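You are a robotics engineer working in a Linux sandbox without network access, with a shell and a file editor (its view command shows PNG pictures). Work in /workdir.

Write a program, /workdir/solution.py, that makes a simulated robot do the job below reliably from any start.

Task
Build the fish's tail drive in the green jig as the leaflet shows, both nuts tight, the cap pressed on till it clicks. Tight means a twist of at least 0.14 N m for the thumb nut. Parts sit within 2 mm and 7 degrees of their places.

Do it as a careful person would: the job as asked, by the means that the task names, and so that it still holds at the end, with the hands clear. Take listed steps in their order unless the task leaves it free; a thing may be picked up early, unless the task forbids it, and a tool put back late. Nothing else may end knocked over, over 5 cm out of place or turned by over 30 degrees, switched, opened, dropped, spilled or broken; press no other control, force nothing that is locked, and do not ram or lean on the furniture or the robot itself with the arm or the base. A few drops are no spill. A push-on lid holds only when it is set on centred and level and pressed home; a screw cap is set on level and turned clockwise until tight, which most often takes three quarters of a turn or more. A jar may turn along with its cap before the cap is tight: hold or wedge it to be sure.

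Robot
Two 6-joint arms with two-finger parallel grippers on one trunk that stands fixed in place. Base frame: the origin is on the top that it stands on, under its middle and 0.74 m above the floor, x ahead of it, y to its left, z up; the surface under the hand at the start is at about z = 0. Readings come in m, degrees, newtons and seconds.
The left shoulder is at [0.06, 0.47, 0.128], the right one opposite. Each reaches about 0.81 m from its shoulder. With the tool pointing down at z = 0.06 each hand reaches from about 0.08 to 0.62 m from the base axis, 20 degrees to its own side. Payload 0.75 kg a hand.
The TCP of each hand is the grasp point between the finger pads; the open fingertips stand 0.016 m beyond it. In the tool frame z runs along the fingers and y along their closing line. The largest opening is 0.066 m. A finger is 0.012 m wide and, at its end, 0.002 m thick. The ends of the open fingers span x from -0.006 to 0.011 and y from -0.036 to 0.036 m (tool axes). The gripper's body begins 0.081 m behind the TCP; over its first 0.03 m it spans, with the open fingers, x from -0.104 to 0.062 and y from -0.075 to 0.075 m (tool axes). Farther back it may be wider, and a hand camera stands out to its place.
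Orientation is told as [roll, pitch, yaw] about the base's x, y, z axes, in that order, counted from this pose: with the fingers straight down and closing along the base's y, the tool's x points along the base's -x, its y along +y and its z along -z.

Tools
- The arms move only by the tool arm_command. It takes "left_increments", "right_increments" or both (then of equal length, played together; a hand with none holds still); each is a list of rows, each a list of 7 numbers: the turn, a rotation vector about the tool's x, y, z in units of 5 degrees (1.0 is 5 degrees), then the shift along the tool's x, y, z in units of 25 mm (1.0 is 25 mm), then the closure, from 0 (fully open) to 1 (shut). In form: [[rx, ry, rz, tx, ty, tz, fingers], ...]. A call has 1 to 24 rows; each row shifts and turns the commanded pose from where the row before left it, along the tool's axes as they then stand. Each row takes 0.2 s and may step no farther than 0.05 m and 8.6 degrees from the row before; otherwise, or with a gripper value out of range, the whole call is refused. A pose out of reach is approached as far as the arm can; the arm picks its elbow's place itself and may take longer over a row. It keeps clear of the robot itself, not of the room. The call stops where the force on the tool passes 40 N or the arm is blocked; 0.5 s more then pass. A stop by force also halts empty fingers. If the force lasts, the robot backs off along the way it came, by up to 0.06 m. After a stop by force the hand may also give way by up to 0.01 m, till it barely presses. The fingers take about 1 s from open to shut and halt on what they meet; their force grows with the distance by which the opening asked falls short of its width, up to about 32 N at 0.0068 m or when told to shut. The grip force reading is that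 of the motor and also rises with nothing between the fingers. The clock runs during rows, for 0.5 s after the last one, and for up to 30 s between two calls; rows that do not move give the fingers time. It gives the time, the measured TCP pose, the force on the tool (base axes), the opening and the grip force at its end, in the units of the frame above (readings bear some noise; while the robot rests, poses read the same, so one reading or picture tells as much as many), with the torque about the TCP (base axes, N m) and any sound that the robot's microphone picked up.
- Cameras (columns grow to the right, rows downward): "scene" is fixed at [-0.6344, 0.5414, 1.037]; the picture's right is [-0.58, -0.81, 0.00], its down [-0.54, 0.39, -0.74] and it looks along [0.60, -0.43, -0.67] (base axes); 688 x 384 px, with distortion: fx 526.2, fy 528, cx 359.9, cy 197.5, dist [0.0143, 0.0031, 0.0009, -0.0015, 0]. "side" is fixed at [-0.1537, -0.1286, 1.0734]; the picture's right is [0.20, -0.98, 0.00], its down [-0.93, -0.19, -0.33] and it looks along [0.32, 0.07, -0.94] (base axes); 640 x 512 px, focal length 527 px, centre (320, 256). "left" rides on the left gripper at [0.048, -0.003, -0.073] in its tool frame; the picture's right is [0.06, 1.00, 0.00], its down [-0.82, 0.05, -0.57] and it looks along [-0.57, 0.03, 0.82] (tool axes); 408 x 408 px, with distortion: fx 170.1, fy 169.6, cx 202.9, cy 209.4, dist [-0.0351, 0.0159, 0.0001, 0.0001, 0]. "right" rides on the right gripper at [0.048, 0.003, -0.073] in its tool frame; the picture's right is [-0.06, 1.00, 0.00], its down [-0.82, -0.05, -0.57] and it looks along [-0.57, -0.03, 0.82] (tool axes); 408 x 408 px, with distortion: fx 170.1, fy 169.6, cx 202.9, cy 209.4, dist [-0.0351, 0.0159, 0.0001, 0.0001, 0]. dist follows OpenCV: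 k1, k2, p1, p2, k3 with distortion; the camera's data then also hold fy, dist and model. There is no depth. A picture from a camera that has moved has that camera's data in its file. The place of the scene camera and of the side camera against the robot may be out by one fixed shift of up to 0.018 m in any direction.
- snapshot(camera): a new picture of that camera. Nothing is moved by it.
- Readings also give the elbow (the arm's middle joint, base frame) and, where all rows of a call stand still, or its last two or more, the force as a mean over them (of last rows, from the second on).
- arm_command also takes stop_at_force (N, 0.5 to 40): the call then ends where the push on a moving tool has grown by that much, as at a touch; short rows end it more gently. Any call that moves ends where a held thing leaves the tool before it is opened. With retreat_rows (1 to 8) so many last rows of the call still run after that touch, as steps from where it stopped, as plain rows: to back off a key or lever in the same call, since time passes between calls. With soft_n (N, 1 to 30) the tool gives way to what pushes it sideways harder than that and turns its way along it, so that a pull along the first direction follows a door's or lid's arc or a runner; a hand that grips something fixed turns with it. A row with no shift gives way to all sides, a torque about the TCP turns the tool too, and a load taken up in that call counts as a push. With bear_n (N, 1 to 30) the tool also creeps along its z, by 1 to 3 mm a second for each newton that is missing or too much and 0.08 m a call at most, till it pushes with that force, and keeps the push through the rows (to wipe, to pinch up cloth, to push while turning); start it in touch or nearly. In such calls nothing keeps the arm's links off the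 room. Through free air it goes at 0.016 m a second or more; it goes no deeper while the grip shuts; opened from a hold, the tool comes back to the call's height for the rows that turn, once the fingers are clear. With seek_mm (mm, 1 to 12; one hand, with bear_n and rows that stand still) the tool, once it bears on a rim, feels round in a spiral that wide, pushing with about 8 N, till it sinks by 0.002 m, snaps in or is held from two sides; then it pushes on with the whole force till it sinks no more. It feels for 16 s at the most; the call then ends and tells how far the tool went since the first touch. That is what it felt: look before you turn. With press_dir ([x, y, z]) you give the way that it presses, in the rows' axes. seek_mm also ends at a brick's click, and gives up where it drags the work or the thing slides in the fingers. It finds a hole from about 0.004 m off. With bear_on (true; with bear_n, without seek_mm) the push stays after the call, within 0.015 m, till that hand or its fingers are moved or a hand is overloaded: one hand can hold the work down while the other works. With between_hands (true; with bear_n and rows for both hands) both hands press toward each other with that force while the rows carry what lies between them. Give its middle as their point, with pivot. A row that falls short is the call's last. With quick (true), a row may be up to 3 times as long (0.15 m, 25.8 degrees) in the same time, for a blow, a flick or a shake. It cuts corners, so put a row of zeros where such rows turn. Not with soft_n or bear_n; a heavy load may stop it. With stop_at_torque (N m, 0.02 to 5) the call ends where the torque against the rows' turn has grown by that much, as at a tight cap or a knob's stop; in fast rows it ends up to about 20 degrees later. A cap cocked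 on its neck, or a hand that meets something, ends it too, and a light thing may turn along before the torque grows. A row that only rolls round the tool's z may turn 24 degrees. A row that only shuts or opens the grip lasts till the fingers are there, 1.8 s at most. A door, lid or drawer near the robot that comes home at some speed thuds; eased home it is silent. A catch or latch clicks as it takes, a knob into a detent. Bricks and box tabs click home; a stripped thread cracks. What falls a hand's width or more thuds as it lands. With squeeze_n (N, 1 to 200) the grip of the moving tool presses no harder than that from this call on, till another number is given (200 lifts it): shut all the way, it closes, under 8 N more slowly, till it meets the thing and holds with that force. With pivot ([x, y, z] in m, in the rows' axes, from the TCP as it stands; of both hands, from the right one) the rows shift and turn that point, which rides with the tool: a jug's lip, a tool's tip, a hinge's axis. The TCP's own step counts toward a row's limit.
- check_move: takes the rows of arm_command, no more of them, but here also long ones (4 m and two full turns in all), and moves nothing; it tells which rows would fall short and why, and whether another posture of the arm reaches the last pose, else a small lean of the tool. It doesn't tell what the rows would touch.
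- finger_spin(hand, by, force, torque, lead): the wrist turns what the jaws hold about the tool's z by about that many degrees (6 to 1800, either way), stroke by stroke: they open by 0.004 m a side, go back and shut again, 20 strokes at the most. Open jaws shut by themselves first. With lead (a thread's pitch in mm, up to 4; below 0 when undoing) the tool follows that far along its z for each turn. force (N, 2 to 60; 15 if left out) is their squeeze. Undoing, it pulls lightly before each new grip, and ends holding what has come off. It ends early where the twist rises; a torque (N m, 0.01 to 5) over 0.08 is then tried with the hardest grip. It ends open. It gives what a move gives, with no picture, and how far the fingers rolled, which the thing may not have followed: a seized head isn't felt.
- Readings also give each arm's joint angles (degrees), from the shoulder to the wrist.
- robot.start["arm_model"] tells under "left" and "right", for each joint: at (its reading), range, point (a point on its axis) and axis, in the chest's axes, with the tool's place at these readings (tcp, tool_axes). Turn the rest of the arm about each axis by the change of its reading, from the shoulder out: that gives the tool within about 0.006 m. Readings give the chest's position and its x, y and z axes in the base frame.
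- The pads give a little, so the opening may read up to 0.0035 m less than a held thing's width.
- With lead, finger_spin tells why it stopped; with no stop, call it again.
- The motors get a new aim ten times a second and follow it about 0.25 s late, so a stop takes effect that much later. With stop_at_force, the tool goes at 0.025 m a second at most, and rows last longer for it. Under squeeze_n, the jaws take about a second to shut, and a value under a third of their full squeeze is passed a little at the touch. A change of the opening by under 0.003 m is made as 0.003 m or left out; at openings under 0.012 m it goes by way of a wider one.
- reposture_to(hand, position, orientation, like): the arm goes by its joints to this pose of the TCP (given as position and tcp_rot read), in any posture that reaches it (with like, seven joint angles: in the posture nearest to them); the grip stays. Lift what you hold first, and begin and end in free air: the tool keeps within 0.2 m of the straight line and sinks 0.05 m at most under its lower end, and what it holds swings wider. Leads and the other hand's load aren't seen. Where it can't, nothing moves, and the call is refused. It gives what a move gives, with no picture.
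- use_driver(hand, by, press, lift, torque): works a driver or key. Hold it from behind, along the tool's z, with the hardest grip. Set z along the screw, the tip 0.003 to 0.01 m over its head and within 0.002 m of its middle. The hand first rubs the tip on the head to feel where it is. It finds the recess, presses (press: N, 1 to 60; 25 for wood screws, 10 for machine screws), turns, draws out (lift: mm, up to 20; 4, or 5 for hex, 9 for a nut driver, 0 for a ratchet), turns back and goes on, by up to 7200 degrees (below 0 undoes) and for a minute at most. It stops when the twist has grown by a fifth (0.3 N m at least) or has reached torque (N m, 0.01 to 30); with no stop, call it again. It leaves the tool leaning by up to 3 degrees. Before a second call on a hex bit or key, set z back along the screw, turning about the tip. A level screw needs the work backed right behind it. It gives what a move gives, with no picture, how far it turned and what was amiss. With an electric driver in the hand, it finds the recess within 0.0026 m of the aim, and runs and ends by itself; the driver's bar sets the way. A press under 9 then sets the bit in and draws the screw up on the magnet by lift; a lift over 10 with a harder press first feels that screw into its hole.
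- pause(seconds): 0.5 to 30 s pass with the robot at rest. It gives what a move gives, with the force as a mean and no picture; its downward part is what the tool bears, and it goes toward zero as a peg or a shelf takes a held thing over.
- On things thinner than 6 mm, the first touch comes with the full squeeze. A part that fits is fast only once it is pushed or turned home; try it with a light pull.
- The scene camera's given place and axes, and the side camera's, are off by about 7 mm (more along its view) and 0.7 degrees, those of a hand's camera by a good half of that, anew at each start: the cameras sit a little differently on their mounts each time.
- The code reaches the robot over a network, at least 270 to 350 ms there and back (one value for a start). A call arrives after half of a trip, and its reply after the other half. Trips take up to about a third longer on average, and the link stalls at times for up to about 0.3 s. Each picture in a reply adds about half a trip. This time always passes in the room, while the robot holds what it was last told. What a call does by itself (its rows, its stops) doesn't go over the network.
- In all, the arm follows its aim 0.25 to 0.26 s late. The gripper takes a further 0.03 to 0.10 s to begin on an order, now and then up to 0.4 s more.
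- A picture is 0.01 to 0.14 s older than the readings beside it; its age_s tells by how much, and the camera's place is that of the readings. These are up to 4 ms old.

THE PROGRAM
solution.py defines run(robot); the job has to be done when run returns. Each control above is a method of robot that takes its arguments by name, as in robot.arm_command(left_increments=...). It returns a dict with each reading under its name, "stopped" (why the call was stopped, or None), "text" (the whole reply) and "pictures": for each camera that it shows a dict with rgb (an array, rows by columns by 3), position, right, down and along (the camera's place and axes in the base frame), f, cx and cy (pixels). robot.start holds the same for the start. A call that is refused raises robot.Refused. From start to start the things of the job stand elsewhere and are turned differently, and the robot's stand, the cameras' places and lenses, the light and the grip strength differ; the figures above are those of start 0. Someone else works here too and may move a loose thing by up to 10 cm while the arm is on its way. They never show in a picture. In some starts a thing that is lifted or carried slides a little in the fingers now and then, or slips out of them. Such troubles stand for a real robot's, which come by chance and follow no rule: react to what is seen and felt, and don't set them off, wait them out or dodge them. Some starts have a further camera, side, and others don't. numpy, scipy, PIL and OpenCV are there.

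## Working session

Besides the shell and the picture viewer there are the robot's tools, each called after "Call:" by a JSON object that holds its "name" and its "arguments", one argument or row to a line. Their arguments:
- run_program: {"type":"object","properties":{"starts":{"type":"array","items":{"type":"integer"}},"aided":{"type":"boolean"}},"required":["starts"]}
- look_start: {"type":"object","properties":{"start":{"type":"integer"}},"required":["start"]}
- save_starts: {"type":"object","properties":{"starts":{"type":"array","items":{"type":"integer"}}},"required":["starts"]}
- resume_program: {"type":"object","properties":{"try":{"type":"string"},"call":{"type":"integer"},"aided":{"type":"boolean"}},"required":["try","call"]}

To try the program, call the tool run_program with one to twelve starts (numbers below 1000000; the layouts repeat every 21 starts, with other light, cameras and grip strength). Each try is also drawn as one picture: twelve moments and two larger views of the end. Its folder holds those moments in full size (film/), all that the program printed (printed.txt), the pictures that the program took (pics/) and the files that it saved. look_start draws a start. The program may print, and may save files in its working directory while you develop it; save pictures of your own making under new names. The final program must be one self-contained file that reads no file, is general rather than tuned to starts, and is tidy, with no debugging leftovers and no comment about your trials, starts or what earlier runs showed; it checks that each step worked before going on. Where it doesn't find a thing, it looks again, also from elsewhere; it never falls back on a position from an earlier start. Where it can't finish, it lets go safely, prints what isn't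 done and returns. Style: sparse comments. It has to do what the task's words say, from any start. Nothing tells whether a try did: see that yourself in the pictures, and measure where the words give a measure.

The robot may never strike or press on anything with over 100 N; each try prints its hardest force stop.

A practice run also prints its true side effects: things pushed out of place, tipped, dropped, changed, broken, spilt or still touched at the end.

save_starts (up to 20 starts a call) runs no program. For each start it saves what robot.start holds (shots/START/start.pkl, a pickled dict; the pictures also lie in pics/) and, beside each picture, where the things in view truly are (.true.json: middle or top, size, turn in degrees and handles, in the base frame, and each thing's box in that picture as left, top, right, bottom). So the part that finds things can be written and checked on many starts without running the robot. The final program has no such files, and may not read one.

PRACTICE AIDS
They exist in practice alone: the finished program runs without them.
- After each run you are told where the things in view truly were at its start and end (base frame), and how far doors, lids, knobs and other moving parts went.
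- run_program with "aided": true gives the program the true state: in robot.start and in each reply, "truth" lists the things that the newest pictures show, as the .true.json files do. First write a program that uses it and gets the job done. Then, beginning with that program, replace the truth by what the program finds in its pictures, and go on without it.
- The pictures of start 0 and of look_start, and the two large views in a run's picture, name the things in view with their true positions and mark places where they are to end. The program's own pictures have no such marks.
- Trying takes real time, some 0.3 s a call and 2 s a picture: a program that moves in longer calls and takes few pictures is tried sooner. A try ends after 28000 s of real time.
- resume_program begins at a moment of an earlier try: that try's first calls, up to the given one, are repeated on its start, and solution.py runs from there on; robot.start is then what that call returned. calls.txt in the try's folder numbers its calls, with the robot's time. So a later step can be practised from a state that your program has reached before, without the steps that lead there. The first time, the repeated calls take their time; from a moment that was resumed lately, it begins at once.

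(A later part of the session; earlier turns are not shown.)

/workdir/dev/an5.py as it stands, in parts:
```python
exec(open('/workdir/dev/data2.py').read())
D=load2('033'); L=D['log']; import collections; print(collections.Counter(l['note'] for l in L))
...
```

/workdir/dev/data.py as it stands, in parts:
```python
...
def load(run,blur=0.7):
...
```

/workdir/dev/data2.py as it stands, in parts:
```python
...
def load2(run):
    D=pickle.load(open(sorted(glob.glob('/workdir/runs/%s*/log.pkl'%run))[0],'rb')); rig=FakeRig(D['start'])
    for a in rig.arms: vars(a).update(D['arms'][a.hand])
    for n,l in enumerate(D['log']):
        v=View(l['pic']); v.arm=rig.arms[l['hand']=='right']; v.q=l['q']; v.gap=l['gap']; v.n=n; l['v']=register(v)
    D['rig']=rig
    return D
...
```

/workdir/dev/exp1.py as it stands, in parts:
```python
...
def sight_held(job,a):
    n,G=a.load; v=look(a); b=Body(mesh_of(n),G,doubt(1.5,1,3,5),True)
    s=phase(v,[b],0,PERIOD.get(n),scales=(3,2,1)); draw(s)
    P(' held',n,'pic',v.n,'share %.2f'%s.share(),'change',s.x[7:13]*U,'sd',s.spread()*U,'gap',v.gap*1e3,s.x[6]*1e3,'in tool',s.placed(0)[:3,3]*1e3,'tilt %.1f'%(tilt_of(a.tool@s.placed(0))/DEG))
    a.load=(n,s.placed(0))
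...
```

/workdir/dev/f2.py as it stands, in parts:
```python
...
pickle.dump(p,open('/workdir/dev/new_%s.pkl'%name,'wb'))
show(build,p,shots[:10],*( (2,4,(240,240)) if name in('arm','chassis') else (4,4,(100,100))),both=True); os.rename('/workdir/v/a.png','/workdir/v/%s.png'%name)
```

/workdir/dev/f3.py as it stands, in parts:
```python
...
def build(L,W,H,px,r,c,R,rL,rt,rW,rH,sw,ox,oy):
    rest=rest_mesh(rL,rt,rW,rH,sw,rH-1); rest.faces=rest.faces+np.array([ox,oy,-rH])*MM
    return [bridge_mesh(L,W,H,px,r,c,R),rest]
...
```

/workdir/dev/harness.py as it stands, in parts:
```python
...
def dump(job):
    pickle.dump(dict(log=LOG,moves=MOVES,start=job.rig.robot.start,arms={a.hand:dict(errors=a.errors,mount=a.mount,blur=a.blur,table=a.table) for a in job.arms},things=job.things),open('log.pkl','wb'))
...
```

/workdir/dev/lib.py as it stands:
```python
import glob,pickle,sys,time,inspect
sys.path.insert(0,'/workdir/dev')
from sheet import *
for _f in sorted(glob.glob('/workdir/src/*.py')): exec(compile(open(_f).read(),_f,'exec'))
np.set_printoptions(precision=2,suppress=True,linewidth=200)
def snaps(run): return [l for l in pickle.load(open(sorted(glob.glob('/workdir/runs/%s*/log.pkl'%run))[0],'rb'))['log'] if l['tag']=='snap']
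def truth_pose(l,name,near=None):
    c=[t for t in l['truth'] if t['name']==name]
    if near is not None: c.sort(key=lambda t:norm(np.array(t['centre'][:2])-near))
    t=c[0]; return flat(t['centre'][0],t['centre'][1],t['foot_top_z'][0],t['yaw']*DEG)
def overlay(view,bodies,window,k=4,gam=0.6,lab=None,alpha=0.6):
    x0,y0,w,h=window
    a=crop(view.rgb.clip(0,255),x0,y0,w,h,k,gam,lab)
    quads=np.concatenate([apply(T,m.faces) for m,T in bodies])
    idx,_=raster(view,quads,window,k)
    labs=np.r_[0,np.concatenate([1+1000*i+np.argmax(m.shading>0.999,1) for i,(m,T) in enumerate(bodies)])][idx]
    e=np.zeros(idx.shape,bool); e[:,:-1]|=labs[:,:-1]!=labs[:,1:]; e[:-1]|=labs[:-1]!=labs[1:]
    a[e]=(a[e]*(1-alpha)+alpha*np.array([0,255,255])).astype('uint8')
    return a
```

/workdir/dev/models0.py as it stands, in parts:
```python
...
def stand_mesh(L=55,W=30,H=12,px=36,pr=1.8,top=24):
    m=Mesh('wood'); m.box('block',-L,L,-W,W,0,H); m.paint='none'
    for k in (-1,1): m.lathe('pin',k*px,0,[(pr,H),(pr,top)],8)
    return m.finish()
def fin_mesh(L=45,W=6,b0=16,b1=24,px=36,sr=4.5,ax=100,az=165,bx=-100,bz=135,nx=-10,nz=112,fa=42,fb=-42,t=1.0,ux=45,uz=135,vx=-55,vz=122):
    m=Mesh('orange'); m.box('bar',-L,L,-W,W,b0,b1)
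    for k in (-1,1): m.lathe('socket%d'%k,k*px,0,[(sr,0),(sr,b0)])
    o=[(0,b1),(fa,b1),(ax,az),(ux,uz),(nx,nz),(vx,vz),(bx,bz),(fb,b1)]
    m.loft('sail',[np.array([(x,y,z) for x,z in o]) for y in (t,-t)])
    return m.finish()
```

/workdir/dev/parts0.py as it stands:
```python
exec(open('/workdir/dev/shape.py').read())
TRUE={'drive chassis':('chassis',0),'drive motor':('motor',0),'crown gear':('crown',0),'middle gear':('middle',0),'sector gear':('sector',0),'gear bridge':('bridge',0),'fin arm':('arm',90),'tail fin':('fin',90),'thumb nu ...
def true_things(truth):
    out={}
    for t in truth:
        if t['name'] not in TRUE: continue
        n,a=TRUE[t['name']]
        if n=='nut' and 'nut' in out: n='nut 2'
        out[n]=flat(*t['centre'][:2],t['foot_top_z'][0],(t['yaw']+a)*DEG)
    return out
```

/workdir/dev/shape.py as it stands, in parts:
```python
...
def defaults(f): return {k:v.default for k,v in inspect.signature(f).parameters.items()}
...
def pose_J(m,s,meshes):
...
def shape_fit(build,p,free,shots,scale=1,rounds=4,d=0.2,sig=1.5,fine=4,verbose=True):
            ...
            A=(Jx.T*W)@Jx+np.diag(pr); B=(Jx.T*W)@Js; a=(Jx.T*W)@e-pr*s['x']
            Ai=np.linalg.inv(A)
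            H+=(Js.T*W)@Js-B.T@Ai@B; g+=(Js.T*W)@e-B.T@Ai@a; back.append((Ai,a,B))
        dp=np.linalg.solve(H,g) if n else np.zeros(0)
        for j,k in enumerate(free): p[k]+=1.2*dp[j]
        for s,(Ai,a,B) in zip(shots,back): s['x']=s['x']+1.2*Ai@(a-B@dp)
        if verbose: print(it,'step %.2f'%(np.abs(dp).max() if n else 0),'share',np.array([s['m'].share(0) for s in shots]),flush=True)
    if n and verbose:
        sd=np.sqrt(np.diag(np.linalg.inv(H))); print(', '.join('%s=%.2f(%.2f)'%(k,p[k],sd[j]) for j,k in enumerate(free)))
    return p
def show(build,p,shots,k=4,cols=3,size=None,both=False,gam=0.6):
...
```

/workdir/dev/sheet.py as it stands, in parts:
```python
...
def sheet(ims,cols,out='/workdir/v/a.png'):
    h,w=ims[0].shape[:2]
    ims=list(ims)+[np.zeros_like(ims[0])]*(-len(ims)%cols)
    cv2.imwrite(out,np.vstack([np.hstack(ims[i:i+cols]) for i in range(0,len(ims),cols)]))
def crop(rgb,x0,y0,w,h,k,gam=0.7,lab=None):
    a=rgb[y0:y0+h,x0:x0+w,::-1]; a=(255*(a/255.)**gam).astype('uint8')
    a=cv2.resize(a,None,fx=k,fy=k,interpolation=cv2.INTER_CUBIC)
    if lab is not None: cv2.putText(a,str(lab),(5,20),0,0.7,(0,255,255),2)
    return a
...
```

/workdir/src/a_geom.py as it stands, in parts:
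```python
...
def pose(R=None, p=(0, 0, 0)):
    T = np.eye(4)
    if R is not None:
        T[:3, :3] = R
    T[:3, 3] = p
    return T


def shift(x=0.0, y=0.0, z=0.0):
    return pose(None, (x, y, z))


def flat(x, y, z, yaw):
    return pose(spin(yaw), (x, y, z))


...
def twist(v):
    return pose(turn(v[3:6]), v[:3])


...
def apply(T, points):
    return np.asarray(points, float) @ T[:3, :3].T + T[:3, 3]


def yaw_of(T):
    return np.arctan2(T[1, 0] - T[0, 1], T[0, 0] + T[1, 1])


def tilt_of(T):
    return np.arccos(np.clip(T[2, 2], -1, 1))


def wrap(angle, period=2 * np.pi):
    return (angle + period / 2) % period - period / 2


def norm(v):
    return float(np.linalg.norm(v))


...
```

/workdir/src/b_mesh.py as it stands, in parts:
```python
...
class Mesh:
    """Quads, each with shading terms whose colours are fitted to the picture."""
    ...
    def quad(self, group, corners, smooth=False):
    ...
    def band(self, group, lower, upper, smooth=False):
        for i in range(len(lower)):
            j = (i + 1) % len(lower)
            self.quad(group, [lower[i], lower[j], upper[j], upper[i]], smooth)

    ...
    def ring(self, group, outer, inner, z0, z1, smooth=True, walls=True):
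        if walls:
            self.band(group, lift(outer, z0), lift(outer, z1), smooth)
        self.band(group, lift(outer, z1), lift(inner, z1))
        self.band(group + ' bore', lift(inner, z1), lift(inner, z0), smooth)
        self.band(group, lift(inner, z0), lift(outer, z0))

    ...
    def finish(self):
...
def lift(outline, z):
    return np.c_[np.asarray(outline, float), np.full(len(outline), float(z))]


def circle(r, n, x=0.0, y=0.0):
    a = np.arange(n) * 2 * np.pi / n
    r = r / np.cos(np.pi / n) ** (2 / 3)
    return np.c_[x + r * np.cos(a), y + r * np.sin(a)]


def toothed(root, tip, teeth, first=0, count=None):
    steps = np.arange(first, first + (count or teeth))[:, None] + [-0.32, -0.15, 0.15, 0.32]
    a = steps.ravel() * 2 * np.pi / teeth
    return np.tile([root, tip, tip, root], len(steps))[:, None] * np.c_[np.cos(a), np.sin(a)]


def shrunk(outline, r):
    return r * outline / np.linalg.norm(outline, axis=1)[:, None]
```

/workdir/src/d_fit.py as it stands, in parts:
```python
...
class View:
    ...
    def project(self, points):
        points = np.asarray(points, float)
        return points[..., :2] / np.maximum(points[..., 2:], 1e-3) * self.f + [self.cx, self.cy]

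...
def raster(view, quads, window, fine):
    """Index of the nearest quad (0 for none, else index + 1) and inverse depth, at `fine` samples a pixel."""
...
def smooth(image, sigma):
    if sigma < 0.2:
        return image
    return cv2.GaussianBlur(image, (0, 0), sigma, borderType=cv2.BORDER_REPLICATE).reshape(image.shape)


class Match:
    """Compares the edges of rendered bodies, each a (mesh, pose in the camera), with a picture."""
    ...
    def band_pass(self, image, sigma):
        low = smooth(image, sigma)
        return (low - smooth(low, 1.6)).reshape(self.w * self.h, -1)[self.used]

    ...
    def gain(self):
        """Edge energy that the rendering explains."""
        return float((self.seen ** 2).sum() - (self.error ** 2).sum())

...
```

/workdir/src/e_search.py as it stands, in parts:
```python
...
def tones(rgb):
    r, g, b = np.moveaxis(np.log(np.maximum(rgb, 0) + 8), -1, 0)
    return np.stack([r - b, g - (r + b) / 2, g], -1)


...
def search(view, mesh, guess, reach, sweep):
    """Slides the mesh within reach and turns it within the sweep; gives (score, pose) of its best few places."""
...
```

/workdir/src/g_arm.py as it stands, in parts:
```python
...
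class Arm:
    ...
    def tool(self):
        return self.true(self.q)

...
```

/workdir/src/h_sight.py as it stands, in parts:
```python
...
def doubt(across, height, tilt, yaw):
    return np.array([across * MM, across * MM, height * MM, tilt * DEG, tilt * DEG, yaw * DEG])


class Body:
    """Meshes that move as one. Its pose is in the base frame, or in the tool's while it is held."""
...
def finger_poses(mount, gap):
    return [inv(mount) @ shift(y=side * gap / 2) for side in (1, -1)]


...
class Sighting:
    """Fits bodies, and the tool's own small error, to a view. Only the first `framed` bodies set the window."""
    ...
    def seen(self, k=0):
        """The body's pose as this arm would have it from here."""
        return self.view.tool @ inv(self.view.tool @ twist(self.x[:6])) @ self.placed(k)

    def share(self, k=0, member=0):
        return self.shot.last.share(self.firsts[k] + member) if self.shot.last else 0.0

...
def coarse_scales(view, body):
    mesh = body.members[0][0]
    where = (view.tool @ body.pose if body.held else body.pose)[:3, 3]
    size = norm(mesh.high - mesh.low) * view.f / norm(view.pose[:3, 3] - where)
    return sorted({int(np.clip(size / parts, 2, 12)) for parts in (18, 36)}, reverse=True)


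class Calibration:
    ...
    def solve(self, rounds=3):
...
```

View /workdir/v/a.jpg

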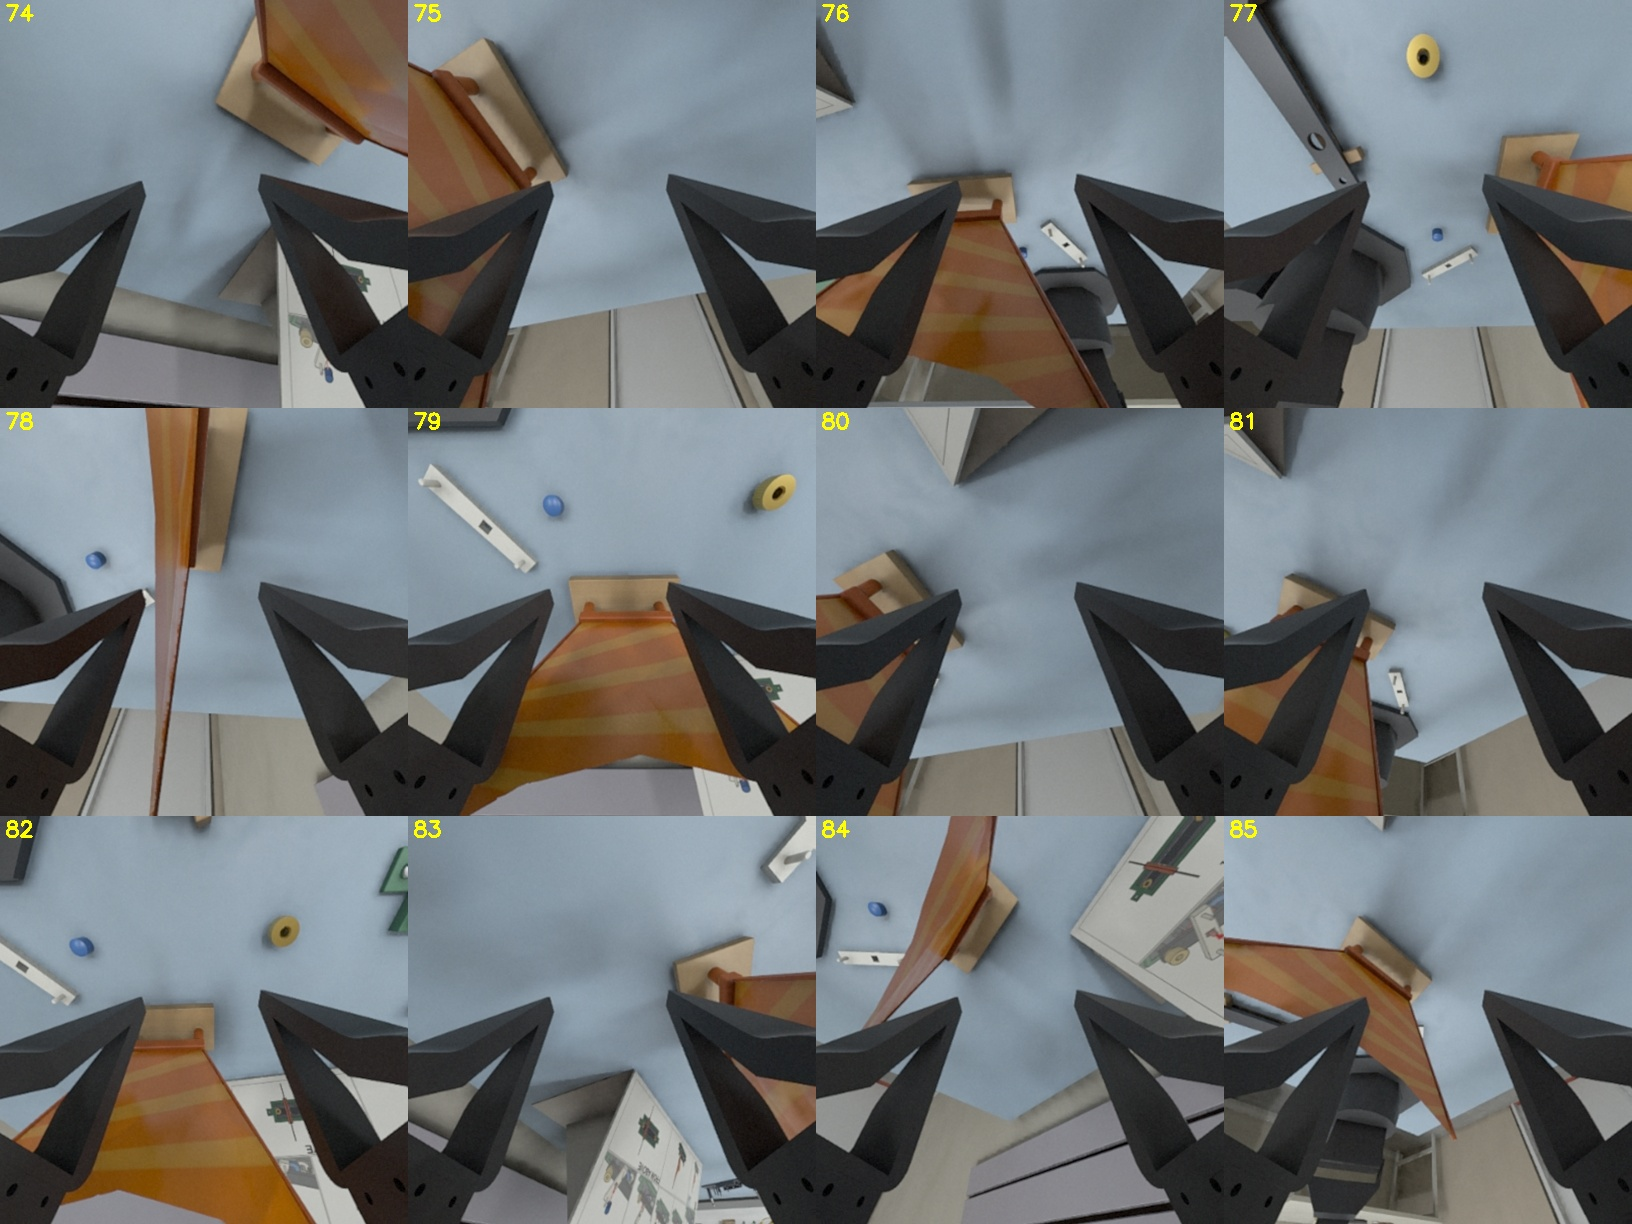

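```bash
cd /workdir; cat > dev/bundle.py <<'E'
# shape + shared poses + per-view tool errors
exec(open('/workdir/dev/data2.py').read())
def bundle(build,p,free,views,T,scale=1,rounds=5,d=0.2,sig=1.5,fine=4,tool=doubt(.3,.3,.1,.1),psig=doubt(3,2,.2,5),xs=None,framed=None,extra=(),verbose=True,win=None):
    """build(**p) -> list of (mesh, local pose); T shared pose"""
    p=dict(p); p0=dict(p); n=len(free); y=np.zeros(6); xs=xs if xs is not None else [np.zeros(6) for v in views]
    def bodies(v,mm,x):
        E=inv(v.tool@twist(x[:6])@v.arm.mount)
        return [(m,E@T@twist(x[6:])@l) for m,l in mm]+[(m,E@W) for m,W in extra]+list(zip(FINGERS,finger_poses(v.arm.mount,v.gap)))
    for it in range(rounds):
        meshes=build(**p); alt=[[build(**{**p,k:p[k]+sg*d*scale}) for sg in (1,-1)] for k in free]
        pr=np.r_[psig**-2.,np.full(n,sig**-2.)]; H=np.diag(pr); g=-pr*np.r_[y,[p[k]-p0[k] for k in free]]; back=[]; S=[]
        for v,x in zip(views,xs):
            s=dict(view=v,x=np.r_[x,y],bodies=lambda mm,x,v=v:bodies(v,mm,x),framed=framed or range(len(meshes))); S.append(s)
            w=globals()['win'](s,meshes,scale)
            if w is None: back.append(None); s['sh']=0; continue
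            m=Match(v,s['bodies'](meshes,s['x']),w,scale,fine); s['sh']=m.share(0)
            Jx=pose_J(m,s,meshes); Js=np.zeros((len(Jx),n),np.float32)
            for j,pair in enumerate(alt):
                ims=[]
                for mm in pair:
                    quads=np.concatenate([apply(W,me.faces) for me,W in s['bodies'](mm,s['x'])])
                    if len(quads)!=len(m.owner)-1: ims=None; print('count',free[j]); break
                    ims.append(m.alike[raster(v,quads,m.window,fine/scale+1e-9)[0]])
                if ims is None: continue
                yy,xx=np.nonzero(ims[0]!=ims[1]); dc=m.colours[ims[0][yy,xx]]-m.colours[ims[1][yy,xx]]
                im=np.zeros((m.h*m.w,3),np.float32); np.add.at(im,yy//fine*m.w+xx//fine,dc/fine**2)
                Js[:,j]=m.band_pass(im.reshape(m.h,m.w,3),m.sigma).ravel()/(2*d*scale)
            Js=np.c_[Jx[:,6:],Js].astype(float); Jx=Jx[:,:6].astype(float)
            W=np.repeat(m.weight,3)/(m.noise**2*40); e=m.error.ravel(); q=tool**-2.
            Ai=np.linalg.inv((Jx.T*W)@Jx+np.diag(q)); B=(Jx.T*W)@Js; a=(Jx.T*W)@e-q*x
            H+=(Js.T*W)@Js-B.T@Ai@B; g+=(Js.T*W)@e-B.T@Ai@a; back.append((Ai,a,B))
        dp=np.linalg.solve(H,g); y=y+1.2*dp[:6]
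        for j,k in enumerate(free): p[k]+=1.2*dp[6+j]
        for x,b in zip(xs,back):
            if b: x+=1.2*b[0]@(b[1]-b[2]@dp)
    T=T@twist(y); y=np.zeros(6); sd=np.sqrt(np.diag(np.linalg.inv(H)))
    if verbose:
        print('scale',scale,'last step %.2f'%np.abs(dp[6:]).max(initial=0),'share',np.array([s['sh'] for s in S]),'pose',T[:3,3]*1e3,'%.1f'%(yaw_of(T)/DEG),'tilt %.1f'%(tilt_of(T)/DEG),'sd',sd[:3]*1e3,'tool rms',np.sqrt(np.mean(np.square(xs),0))*U)
        if n: print('   '+', '.join('%s=%.2f(%.2f)'%(k,p[k],sd[6+j]) for j,k in enumerate(free)),flush=True)
    for s,x in zip(S,xs): s['x']=np.r_[x,y]
    return p,T,xs,S
def show2(build,p,S,k=4,size=(100,100),cols=4,both=True,out='/workdir/v/a.jpg',gam=.6):
    show(build,p,S,k,cols,size,both,gam); cv2.imwrite(out,cv2.imread('/workdir/v/a.png'))
def first_pose(D,name,mesh,views,sweep=0):
    T=D['things'][name]; out=[]
    for v in views:
        W=search(v,mesh,T,0.012,sweep)[0][1]; b=Body(mesh,W,doubt(3,.3,.1,8))
        s=Sighting(v,[b],coarse=coarse_scales(v,b),tool=doubt(.1,.1,.05,.05)); W=s.seen(); out.append([*W[:3,3],wrap(yaw_of(W)-yaw_of(T))])
    o=np.median(out,0); return flat(*o[:3],yaw_of(T)+o[3])
E
cat > dev/b1.py <<'E'
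exec(open('/workdir/dev/bundle.py').read())
FROZEN=dict(MESH); exec(open('/workdir/dev/models0.py').read())
START=dict(
 sector=dict(root=20.95,tip=22.85,pitch=8.1,h=4,hr=6.33,hh=17.8,sq=3.97,sh=24.5,pr=2.35,top=33.7,tl=16.7,tw=2.95,th=3.9,ap=5.5),
 motor=dict(x0=-19.1,x1=-15.1,x2=9.4,x3=13.5,x4=19,R=9.95,h=7.5,Re=9.75,he=7.3,pr=3.08),
 nut=dict(R=10.55,top=15.8,low=4.3,cr=8,br=3.25,ch=.85),
 arm=dict(L=90,W=16.3,H=8.6,sq=4.05,px=36.9,pr=2.18,top=22.6),
 chassis=dict(L=80,W=26,H=4,rl=29.5,rt=2.95,rh=12.3,px=71,pr=5.5,ph=28.9,sr=2.8,sh=46.9,c1=-12.5,c2=7.5,c3=34.5,p1r=2,p1h=15.6,b2r=4.2,b2h=10.9,p2h=23.7,b3r=4.2,b3h=18.5,p3h=28.7,qx=47.4,qy=8.4,qr=1.8,qh=24.5,m0=-61.1,m1=-30.5,my=10.8,mt=2.4,mh=11.6,ml=5.9,mh2=10.5,gy=4.8,mh1=11),
 crown=dict(pitch=13.05,h=4.3,top=15.9,pr=5.25,bore=2.15),middle=dict(pitch=15,h=4.3,top=15.1,pr=5.25,bore=2.15),
 bridge=dict(L=159.8,W=23.85,H=6.1,px=71.2,r=3.3,c=34.3,R=7.05))
def gear2(paint,teeth,pitch,h,top,pr,bore):
    m = Mesh(paint); outline = toothed(pitch - 1.05, pitch + 1, teeth)
    roots = np.stack([outline[0::4], outline[3::4]], 1).reshape(-1, 2)
    m.band('teeth', lift(outline, 0), lift(outline, h))
    for k in range(0, len(outline), 4): m.quad('wheel', lift(outline[k:k + 4], h))
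    m.band('wheel', lift(roots, h), lift(shrunk(roots, 4), h)); m.lid('wheel', lift(circle(pitch - 1, 16), 0)[::-1])
    m.ring('pinion', circle(pr, 16), circle(bore, 16), h, top); return m.finish()
crown_mesh=lambda **p:gear2('white',28,**p); middle_mesh=lambda **p:gear2('blue',32,**p)
D=load2(sys.argv[1])
for note in sys.argv[2:]:
    name=note.split()[0]; print('==',note); V=[l['v'] for l in D['log'] if l['note']==note]
    f=globals()[name+'_mesh']; build=lambda **p:[(f(**p),np.eye(4))]; p=START[name]
    T=first_pose(D,note,FROZEN[name],V,0 if name in('crown','middle','nut') else 24*DEG); print('truth',D['things'][note][:3,3]*1e3)
    if name in('crown','middle'):
        per=2*np.pi/(28 if name=='crown' else 32)
        T=max((T@flat(0,0,0,a) for a in np.arange(6)*per/6),key=lambda W:sum(Sighting(v,[Body(FROZEN[name],W)],scales=(1,),tool=doubt(.3,.3,.1,.1)).shot.last.gain() for v in V))
    extra=[]
    if name=='bridge': extra=[(FROZEN['rest'],first_pose(D,'rest',FROZEN['rest'],V,24*DEG))]
    big=name in('chassis','arm','bridge')
    p,T,xs,S=bundle(build,p,[],V,T,1,5,extra=extra)
    p,T,xs,S=bundle(build,p,list(p),V,T,1,7,xs=xs,fine=3 if big else 5,extra=extra)
    show2(build,p,S[:4] if big else S[:6],*((2,(200,200)) if big else (4,(80,80))),out='/workdir/v/%s.jpg'%name)
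E
export OMP_NUM_THREADS=1 OPENBLAS_NUM_THREADS=1; (python dev/b1.py 033 sector crown middle motor nut "nut 2" > /tmp/b1.txt 2>&1 &  python dev/b1.py 033 chassis arm bridge > /tmp/b2.txt 2>&1; wait); cat /tmp/b1.txt /tmp/b2.txt
```

```text
== sector
truth [249.  45.   0.]
scale 1 last step 0.00 share [0.66 0.88 0.65 0.78 0.91 0.75 0.88 0.75] pose [251.36  46.11   0.37] 56.4 tilt 0.1 sd [0.12 0.12 0.2 ] tool rms [0.13 0.13 0.1  0.02 0.02 0.02]
scale 1 last step 0.03 share [0.7  0.89 0.65 0.78 0.92 0.75 0.88 0.76] pose [251.34  46.07   0.41] 56.4 tilt 0.1 sd [0.13 0.12 0.29] tool rms [0.09 0.13 0.06 0.02 0.01 0.02]
   root=21.16(0.10), tip=22.91(0.09), pitch=8.16(0.04), h=3.58(0.15), hr=6.35(0.04), hh=17.59(0.29), sq=4.00(0.06), sh=24.31(0.20), pr=2.32(0.06), top=33.42(0.20), tl=16.89(0.11), tw=2.90(0.05), th=3.63(0.17), ap=5.88(0.23)
== crown
truth [142. 118.   0.]
scale 1 last step 0.00 share [0.8  0.88 0.84 0.84 0.89 0.88 0.82 0.84] pose [142.18 117.14  -0.  ] 130.7 tilt 0.1 sd [0.12 0.12 0.16] tool rms [0.09 0.15 0.07 0.01 0.02 0.02]
scale 1 last step 0.02 share [0.81 0.89 0.84 0.85 0.89 0.88 0.82 0.85] pose [142.18 117.13  -0.27] 130.7 tilt 0.1 sd [0.12 0.12 0.26] tool rms [0.05 0.15 0.13 0.01 0.01 0.03]
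   pitch=13.11(0.03), h=4.52(0.14), top=15.87(0.14), pr=5.27(0.04), bore=2.11(0.02)
== middle
truth [ 42. 198.   0.]
scale 1 last step 0.00 share [0.75 0.87 0.4  0.81 0.89 0.54 0.83 0.84] pose [ 42.4  195.89  -0.91] -152.1 tilt 0.1 sd [0.12 0.12 0.17] tool rms [0.35 0.19 0.14 0.01 0.04 0.04]
scale 1 last step 0.00 share [0.77 0.87 0.4  0.81 0.9  0.53 0.86 0.85] pose [ 42.39 195.93   0.11] -152.1 tilt 0.2 sd [0.12 0.12 0.24] tool rms [0.1  0.17 0.1  0.01 0.03 0.04]
   pitch=14.90(0.03), h=3.63(0.10), top=14.73(0.11), pr=5.33(0.04), bore=2.15(0.03)
== motor
truth [198. 101.   0.]
scale 1 last step 0.00 share [0.77 0.86 0.52 0.56 0.66 0.43 0.68 0.62] pose [199.05 100.63   0.84] 156.5 tilt 0.1 sd [0.12 0.12 0.16] tool rms [0.17 0.17 0.12 0.01 0.02 0.02]
scale 1 last step 0.05 share [0.77 0.85 0.53 0.61 0.68 0.49 0.73 0.61] pose [198.91 100.67   0.42] 156.4 tilt 0.3 sd [0.27 0.12 0.24] tool rms [0.07 0.18 0.11 0.01 0.01 0.02]
   x0=-19.39(0.26), x1=-15.51(0.25), x2=9.54(0.26), x3=13.51(0.26), x4=18.95(0.27), R=9.92(0.06), h=7.49(0.08), Re=9.62(0.07), he=7.12(0.12), pr=3.12(0.05)
== nut
truth [ 200. -234.    0.]
scale 1 last step 0.00 share [0.79 0.62 0.81 0.69 0.36 0.86] pose [ 201.69 -234.79   -0.6 ] 122.6 tilt 0.1 sd [0.14 0.15 0.21] tool rms [0.15 0.22 0.12 0.01 0.01 0.01]
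scale 1 last step 0.11 share [0.8  0.61 0.81 0.7  0.36 0.86] pose [ 201.66 -234.8    -0.01] 124.5 tilt 0.2 sd [0.14 0.15 0.4 ] tool rms [0.13 0.2  0.1  0.01 0.01 0.01]
   R=10.48(0.04), top=15.43(0.30), low=4.28(0.40), cr=8.44(0.29), br=3.28(0.04), ch=0.90(0.05)
== nut 2
truth [275. -65.   0.]
scale 1 last step 0.00 share [0.8  0.68 0.77 0.67 0.55 0.77 0.86] pose [276.19 -64.29  -0.15] 88.4 tilt 0.1 sd [0.14 0.14 0.19] tool rms [0.19 0.16 0.08 0.01 0.01 0.01]
scale 1 last step 0.27 share [0.8  0.69 0.77 0.67 0.56 0.78 0.86] pose [276.18 -64.3   -0.52] 88.1 tilt 0.2 sd [0.14 0.14 0.45] tool rms [0.19 0.17 0.06 0.01 0.01 0.01]
   R=10.50(0.04), top=16.30(0.39), low=4.88(0.46), cr=8.63(0.34), br=3.25(0.04), ch=0.89(0.05)
== chassis
truth [263. 366.   0.]
scale 1 last step 0.00 share [0.87 0.89 0.81 0.82 0.86 0.77 0.88 0.75] pose [262.62 365.88   0.22] 28.4 tilt 0.0 sd [0.12 0.12 0.11] tool rms [0.15 0.19 0.2  0.04 0.07 0.05]
scale 1 last step 0.04 share [0.88 0.9  0.82 0.83 0.86 0.79 0.87 0.75] pose [262.66 365.89   0.01] 28.4 tilt 0.0 sd [0.12 0.12 0.18] tool rms [0.18 0.19 0.16 0.04 0.05 0.06]
   L=80.10(0.08), W=26.11(0.03), H=3.95(0.08), rl=29.68(0.09), rt=2.98(0.03), rh=12.25(0.10), px=71.14(0.07), pr=5.48(0.02), ph=28.93(0.11), sr=2.84(0.02), sh=46.77(0.09), c1=-12.51(0.05), c2=7.49(0.05), c3=34.47(0.07), p1r=2.09(0.02), p1h=15.60(0.13), b2r=4.22(0.06), b2h=10.82(0.24), p2h=23.50(0.12), b3r=4.32(0.08), b3h=17.90(0.31), p3h=28.44(0.15), qx=47.40(0.11), qy=8.49(0.09), qr=1.80(0.08), qh=23.82(0.31), m0=-61.29(0.08), m1=-30.70(0.06), my=10.82(0.03), mt=2.29(0.04), mh=12.06(0.15), ml=6.10(0.07), mh2=10.65(0.11), gy=4.98(0.08), mh1=10.97(0.13)
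== arm
truth [ 222. -462.    0.]
scale 1 last step 0.00 share [0.91 0.91 0.9  0.91] pose [ 223.74 -460.33   -1.91] -141.3 tilt 0.0 sd [0.16 0.17 0.18] tool rms [0.14 0.11 0.2  0.03 0.03 0.03]
scale 1 last step 0.01 share [0.91 0.9  0.9  0.91] pose [ 223.71 -460.27   -2.11] -141.2 tilt 0.1 sd [0.16 0.17 0.31] tool rms [0.13 0.14 0.19 0.03 0.04 0.03]
   L=90.21(0.16), W=16.31(0.04), H=8.49(0.10), sq=4.07(0.03), px=37.02(0.08), pr=2.09(0.04), top=22.52(0.17)
== bridge
truth [ 101. -248.   12.]
scale 1 last step 0.00 share [0.61 0.8  0.78 0.76 0.64 0.62 0.71 0.43] pose [ 103.97 -249.27   11.66] -75.0 tilt 0.2 sd [0.04 0.04 0.06] tool rms [0.25 0.18 0.37 0.03 0.04 0.04]
scale 1 last step 0.03 share [0.62 0.8  0.81 0.77 0.64 0.64 0.74 0.44] pose [ 103.91 -249.25   12.31] -75.0 tilt 0.2 sd [0.05 0.04 0.09] tool rms [0.26 0.2  0.36 0.03 0.03 0.04]
   L=159.83(0.10), W=24.02(0.03), H=5.31(0.07), px=71.13(0.05), r=3.34(0.03), c=34.49(0.08), R=7.02(0.04)
```

```bash
cd /workdir; cat > dev/b2.py <<'E'
exec(open('/workdir/dev/bundle.py').read())
exec(open('/workdir/dev/models0.py').read())
D=load2('033'); V=[l['v'] for l in D['log'] if l['note']=='fin']
T=shift(.002,0,0)@D['things']['stand']; W=shift(.002,0,0)@D['things']['fin']; print(yaw_of(T)/DEG,yaw_of(W)/DEG,W[:3,3])
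build=lambda **p:[(stand_mesh(**p),np.eye(4))]; p=defaults(stand_mesh); ex=[(fin_mesh(),W)]
for sc in (3,2,1): p,T,xs,S=bundle(build,p,['L','W','H'] if sc<3 else [],V,T,sc,5,extra=ex,fine=3)
W=T@flat(0,0,.012,yaw_of(W)-yaw_of(T)); pickle.dump((T,W),open('dev/fin_pose.pkl','wb'))
ims=[]
for n in (79,82,76,85,86,87):
    v=D['log'][n]['v']; z,x=np.mgrid[175:-15:-.5,-110:110:.5]
    uv=v.project(apply(inv(v.pose)@W,np.stack([x,0*x,z],-1)*MM)).astype(np.float32)
    a=crop(cv2.remap(v.rgb,uv,None,cv2.INTER_CUBIC).clip(0,255),0,0,440,380,1,.6,n)
    for X in range(-100,101,20):
        for Z in range(0,171,20): cv2.circle(a,((X+110)*2,(175-Z)*2),1,(0,255,255) if X else (255,0,0),-1)
    ims.append(a)
sheet(ims,3,'v/a.jpg')
E
export OMP_NUM_THREADS=1 OPENBLAS_NUM_THREADS=1; python dev/b2.py
```

```text
-89.0 91.0 [ 0.3  -0.34  0.01]
scale 3 last step 0.00 share [0.56 0.47 0.56 0.82 0.13 0.88 0.55 0.58 0.83 0.71 0.43 0.57 0.84 0.8  0.72 0.22] pose [ 299.05 -342.18   -1.38] -89.0 tilt 0.0 sd [0.16 0.15 0.29] tool rms [0.2  0.25 0.05 0.04 0.03 0.05]
scale 2 last step 0.13 share [0.64 0.33 0.55 0.81 0.09 0.84 0.52 0.56 0.8  0.72 0.4  0.5  0.85 0.8  0.74 0.34] pose [ 299.11 -342.26   -2.58] -89.0 tilt 0.3 sd [0.12 0.11 0.28] tool rms [0.26 0.36 0.14 0.06 0.04 0.06]
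   L=54.60(0.10), W=29.80(0.09), H=13.46(0.20)
scale 1 last step 0.17 share [0.64 0.29 0.57 0.76 0.35 0.79 0.43 0.45 0.62 0.62 0.45 0.32 0.81 0.79 0.73 0.28] pose [ 299.3  -342.21   -2.34] -89.0 tilt 1.2 sd [0.07 0.06 0.15] tool rms [0.21 0.45 0.25 0.1  0.04 0.06]
   L=54.56(0.06), W=29.68(0.04), H=12.55(0.10)
```

View /workdir/v/a.jpg

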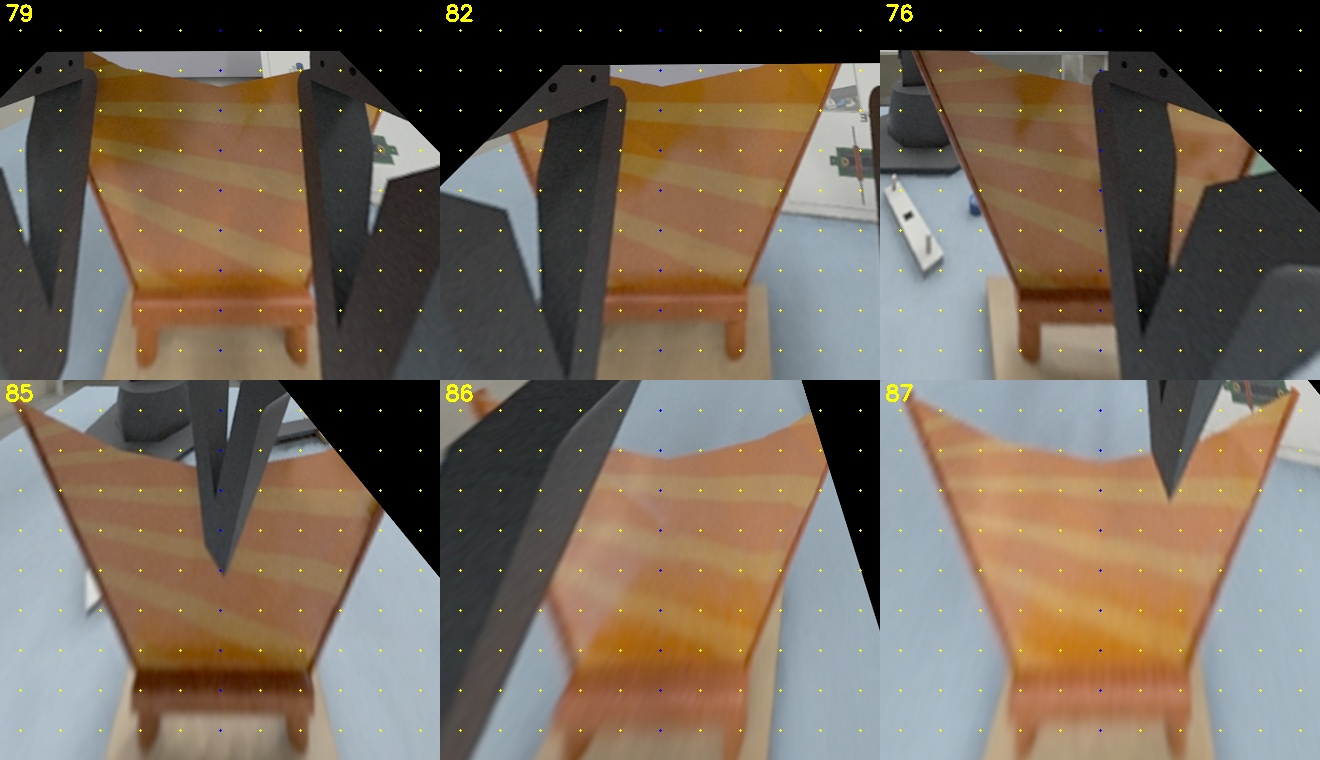

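```bash
cd /workdir; ls -lt v | head -50 | awk '{print $9,$5}' | tr '\n' ' '; ls runs; for r in runs/00[1-9]*; do echo $r $(ls $r/pics | wc -l); done
```

```text
  a.jpg 209499 bridge.jpg 232371 a.png 1209721 arm.jpg 224978 chassis.jpg 243011 nut.jpg 152703 motor.jpg 176998 middle.jpg 190950 crown.jpg 172693 sector.jpg 169401 chassis.png 2590581 sector.png 983294 arm.png 2135050 nut.png 2037401 motor.png 1240838 crown.png 1221684 middle.png 485505 middle.txt 856 crown.txt 973 cap.png 435603 b.png 2110410 003_start2
004_start4
005_start4
006_start4
007_start4
008_start1
008_start15
009_start4
010_start25
010_start4
011_start25
011_start4
011_start46
012_start4
013_start4
014_start4
015_start46
016_start46
017_start46
018_start46
019_start46
020_start46
021_start46
022_start46
023_start46
024_start46
025_start46
026_start46
027_start46
028_start46
029_start46
030_start46
031_start46
032_start42
033_start42
runs/003_start2 38
runs/004_start4 70
runs/005_start4 8
runs/006_start4 8
runs/007_start4 90
runs/008_start1 38
runs/008_start15 36
runs/009_start4 34
```

```bash
cd /workdir; cat > dev/an6.py <<'E'
exec(open('/workdir/dev/data2.py').read())
best=[]
for run in ('033','015'):
  D=load2(run); T=D['things']['leaflet']
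  for side in (1,-1):
    s,x=np.mgrid[1:0:-1/566,-.21:.21:.0005]
    pts=apply(T,np.stack([x*side,-side*.096*(1-s),.265*s],-1))
    n=T[:3,:3]@[0,-side*.94,.34]
    if n[0]>0: continue
    acc=np.zeros(pts.shape,np.float32); top=np.zeros(pts.shape[:2])
    for l in D['log']:
        v=l['v']; c=apply(inv(v.pose),pts); uv=v.project(c).clip(-9,999).astype(np.float32)
        d=v.pose[:3,3]-pts; w=(d@n).clip(0)/np.linalg.norm(d,axis=2)**3*cv2.remap(v.free,uv,None,cv2.INTER_LINEAR)*(c[...,2]>.01)
        im=cv2.remap(v.rgb,uv,None,cv2.INTER_CUBIC); w*=smooth((np.abs(tones(im)[...,0])>.7).astype(np.float32),15)<.3
        k=w>top; acc[k]=im[k]; top[k]=w[k]
    best.append(crop(acc.clip(0,255),0,0,840,566,1,.7,run))
sheet(best,2,'v/a.jpg')
E
python dev/an6.py
```

```text
(no output)
```

View /workdir/v/a.jpg

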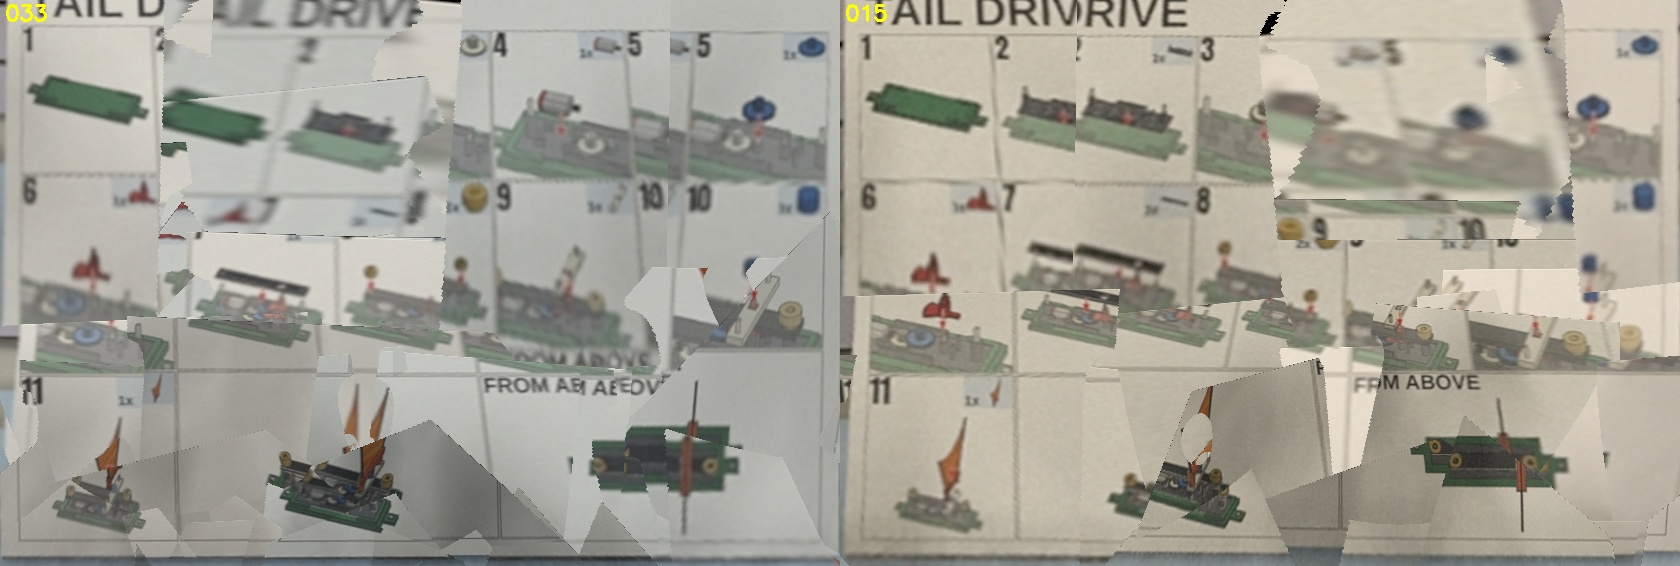

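```bash
cd /workdir; cat > dev/an5.py <<'E'
exec(open('/workdir/dev/data2.py').read())
D=load2('033'); L=D['log']; T,W=pickle.load(open('dev/fin_pose.pkl','rb')); ims=[]
for n,x in ((74,0),(75,0),(79,0),(83,0),(84,0),(78,0)):
    v=L[n]['v']; c=v.project(apply(inv(v.pose)@W,[x,0,.015])); x0,y0=np.clip(c-66,0,408-132).astype(int)
    ims.append(crop(v.rgb.clip(0,255),x0,y0,132,132,3,0.5,n))
C=D['things']['cap']
for n in (79,78):
    v=L[n]['v']; c=v.project(apply(inv(v.pose)@C,[0,0,.006])); x0,y0=np.clip(c-22,0,408-44).astype(int)
    ims.append(crop(v.rgb.clip(0,255),x0,y0,44,44,9,0.6,n))
sheet(ims,4,'v/a.jpg')
E
python dev/an5.py
```

```text
(no output)
```

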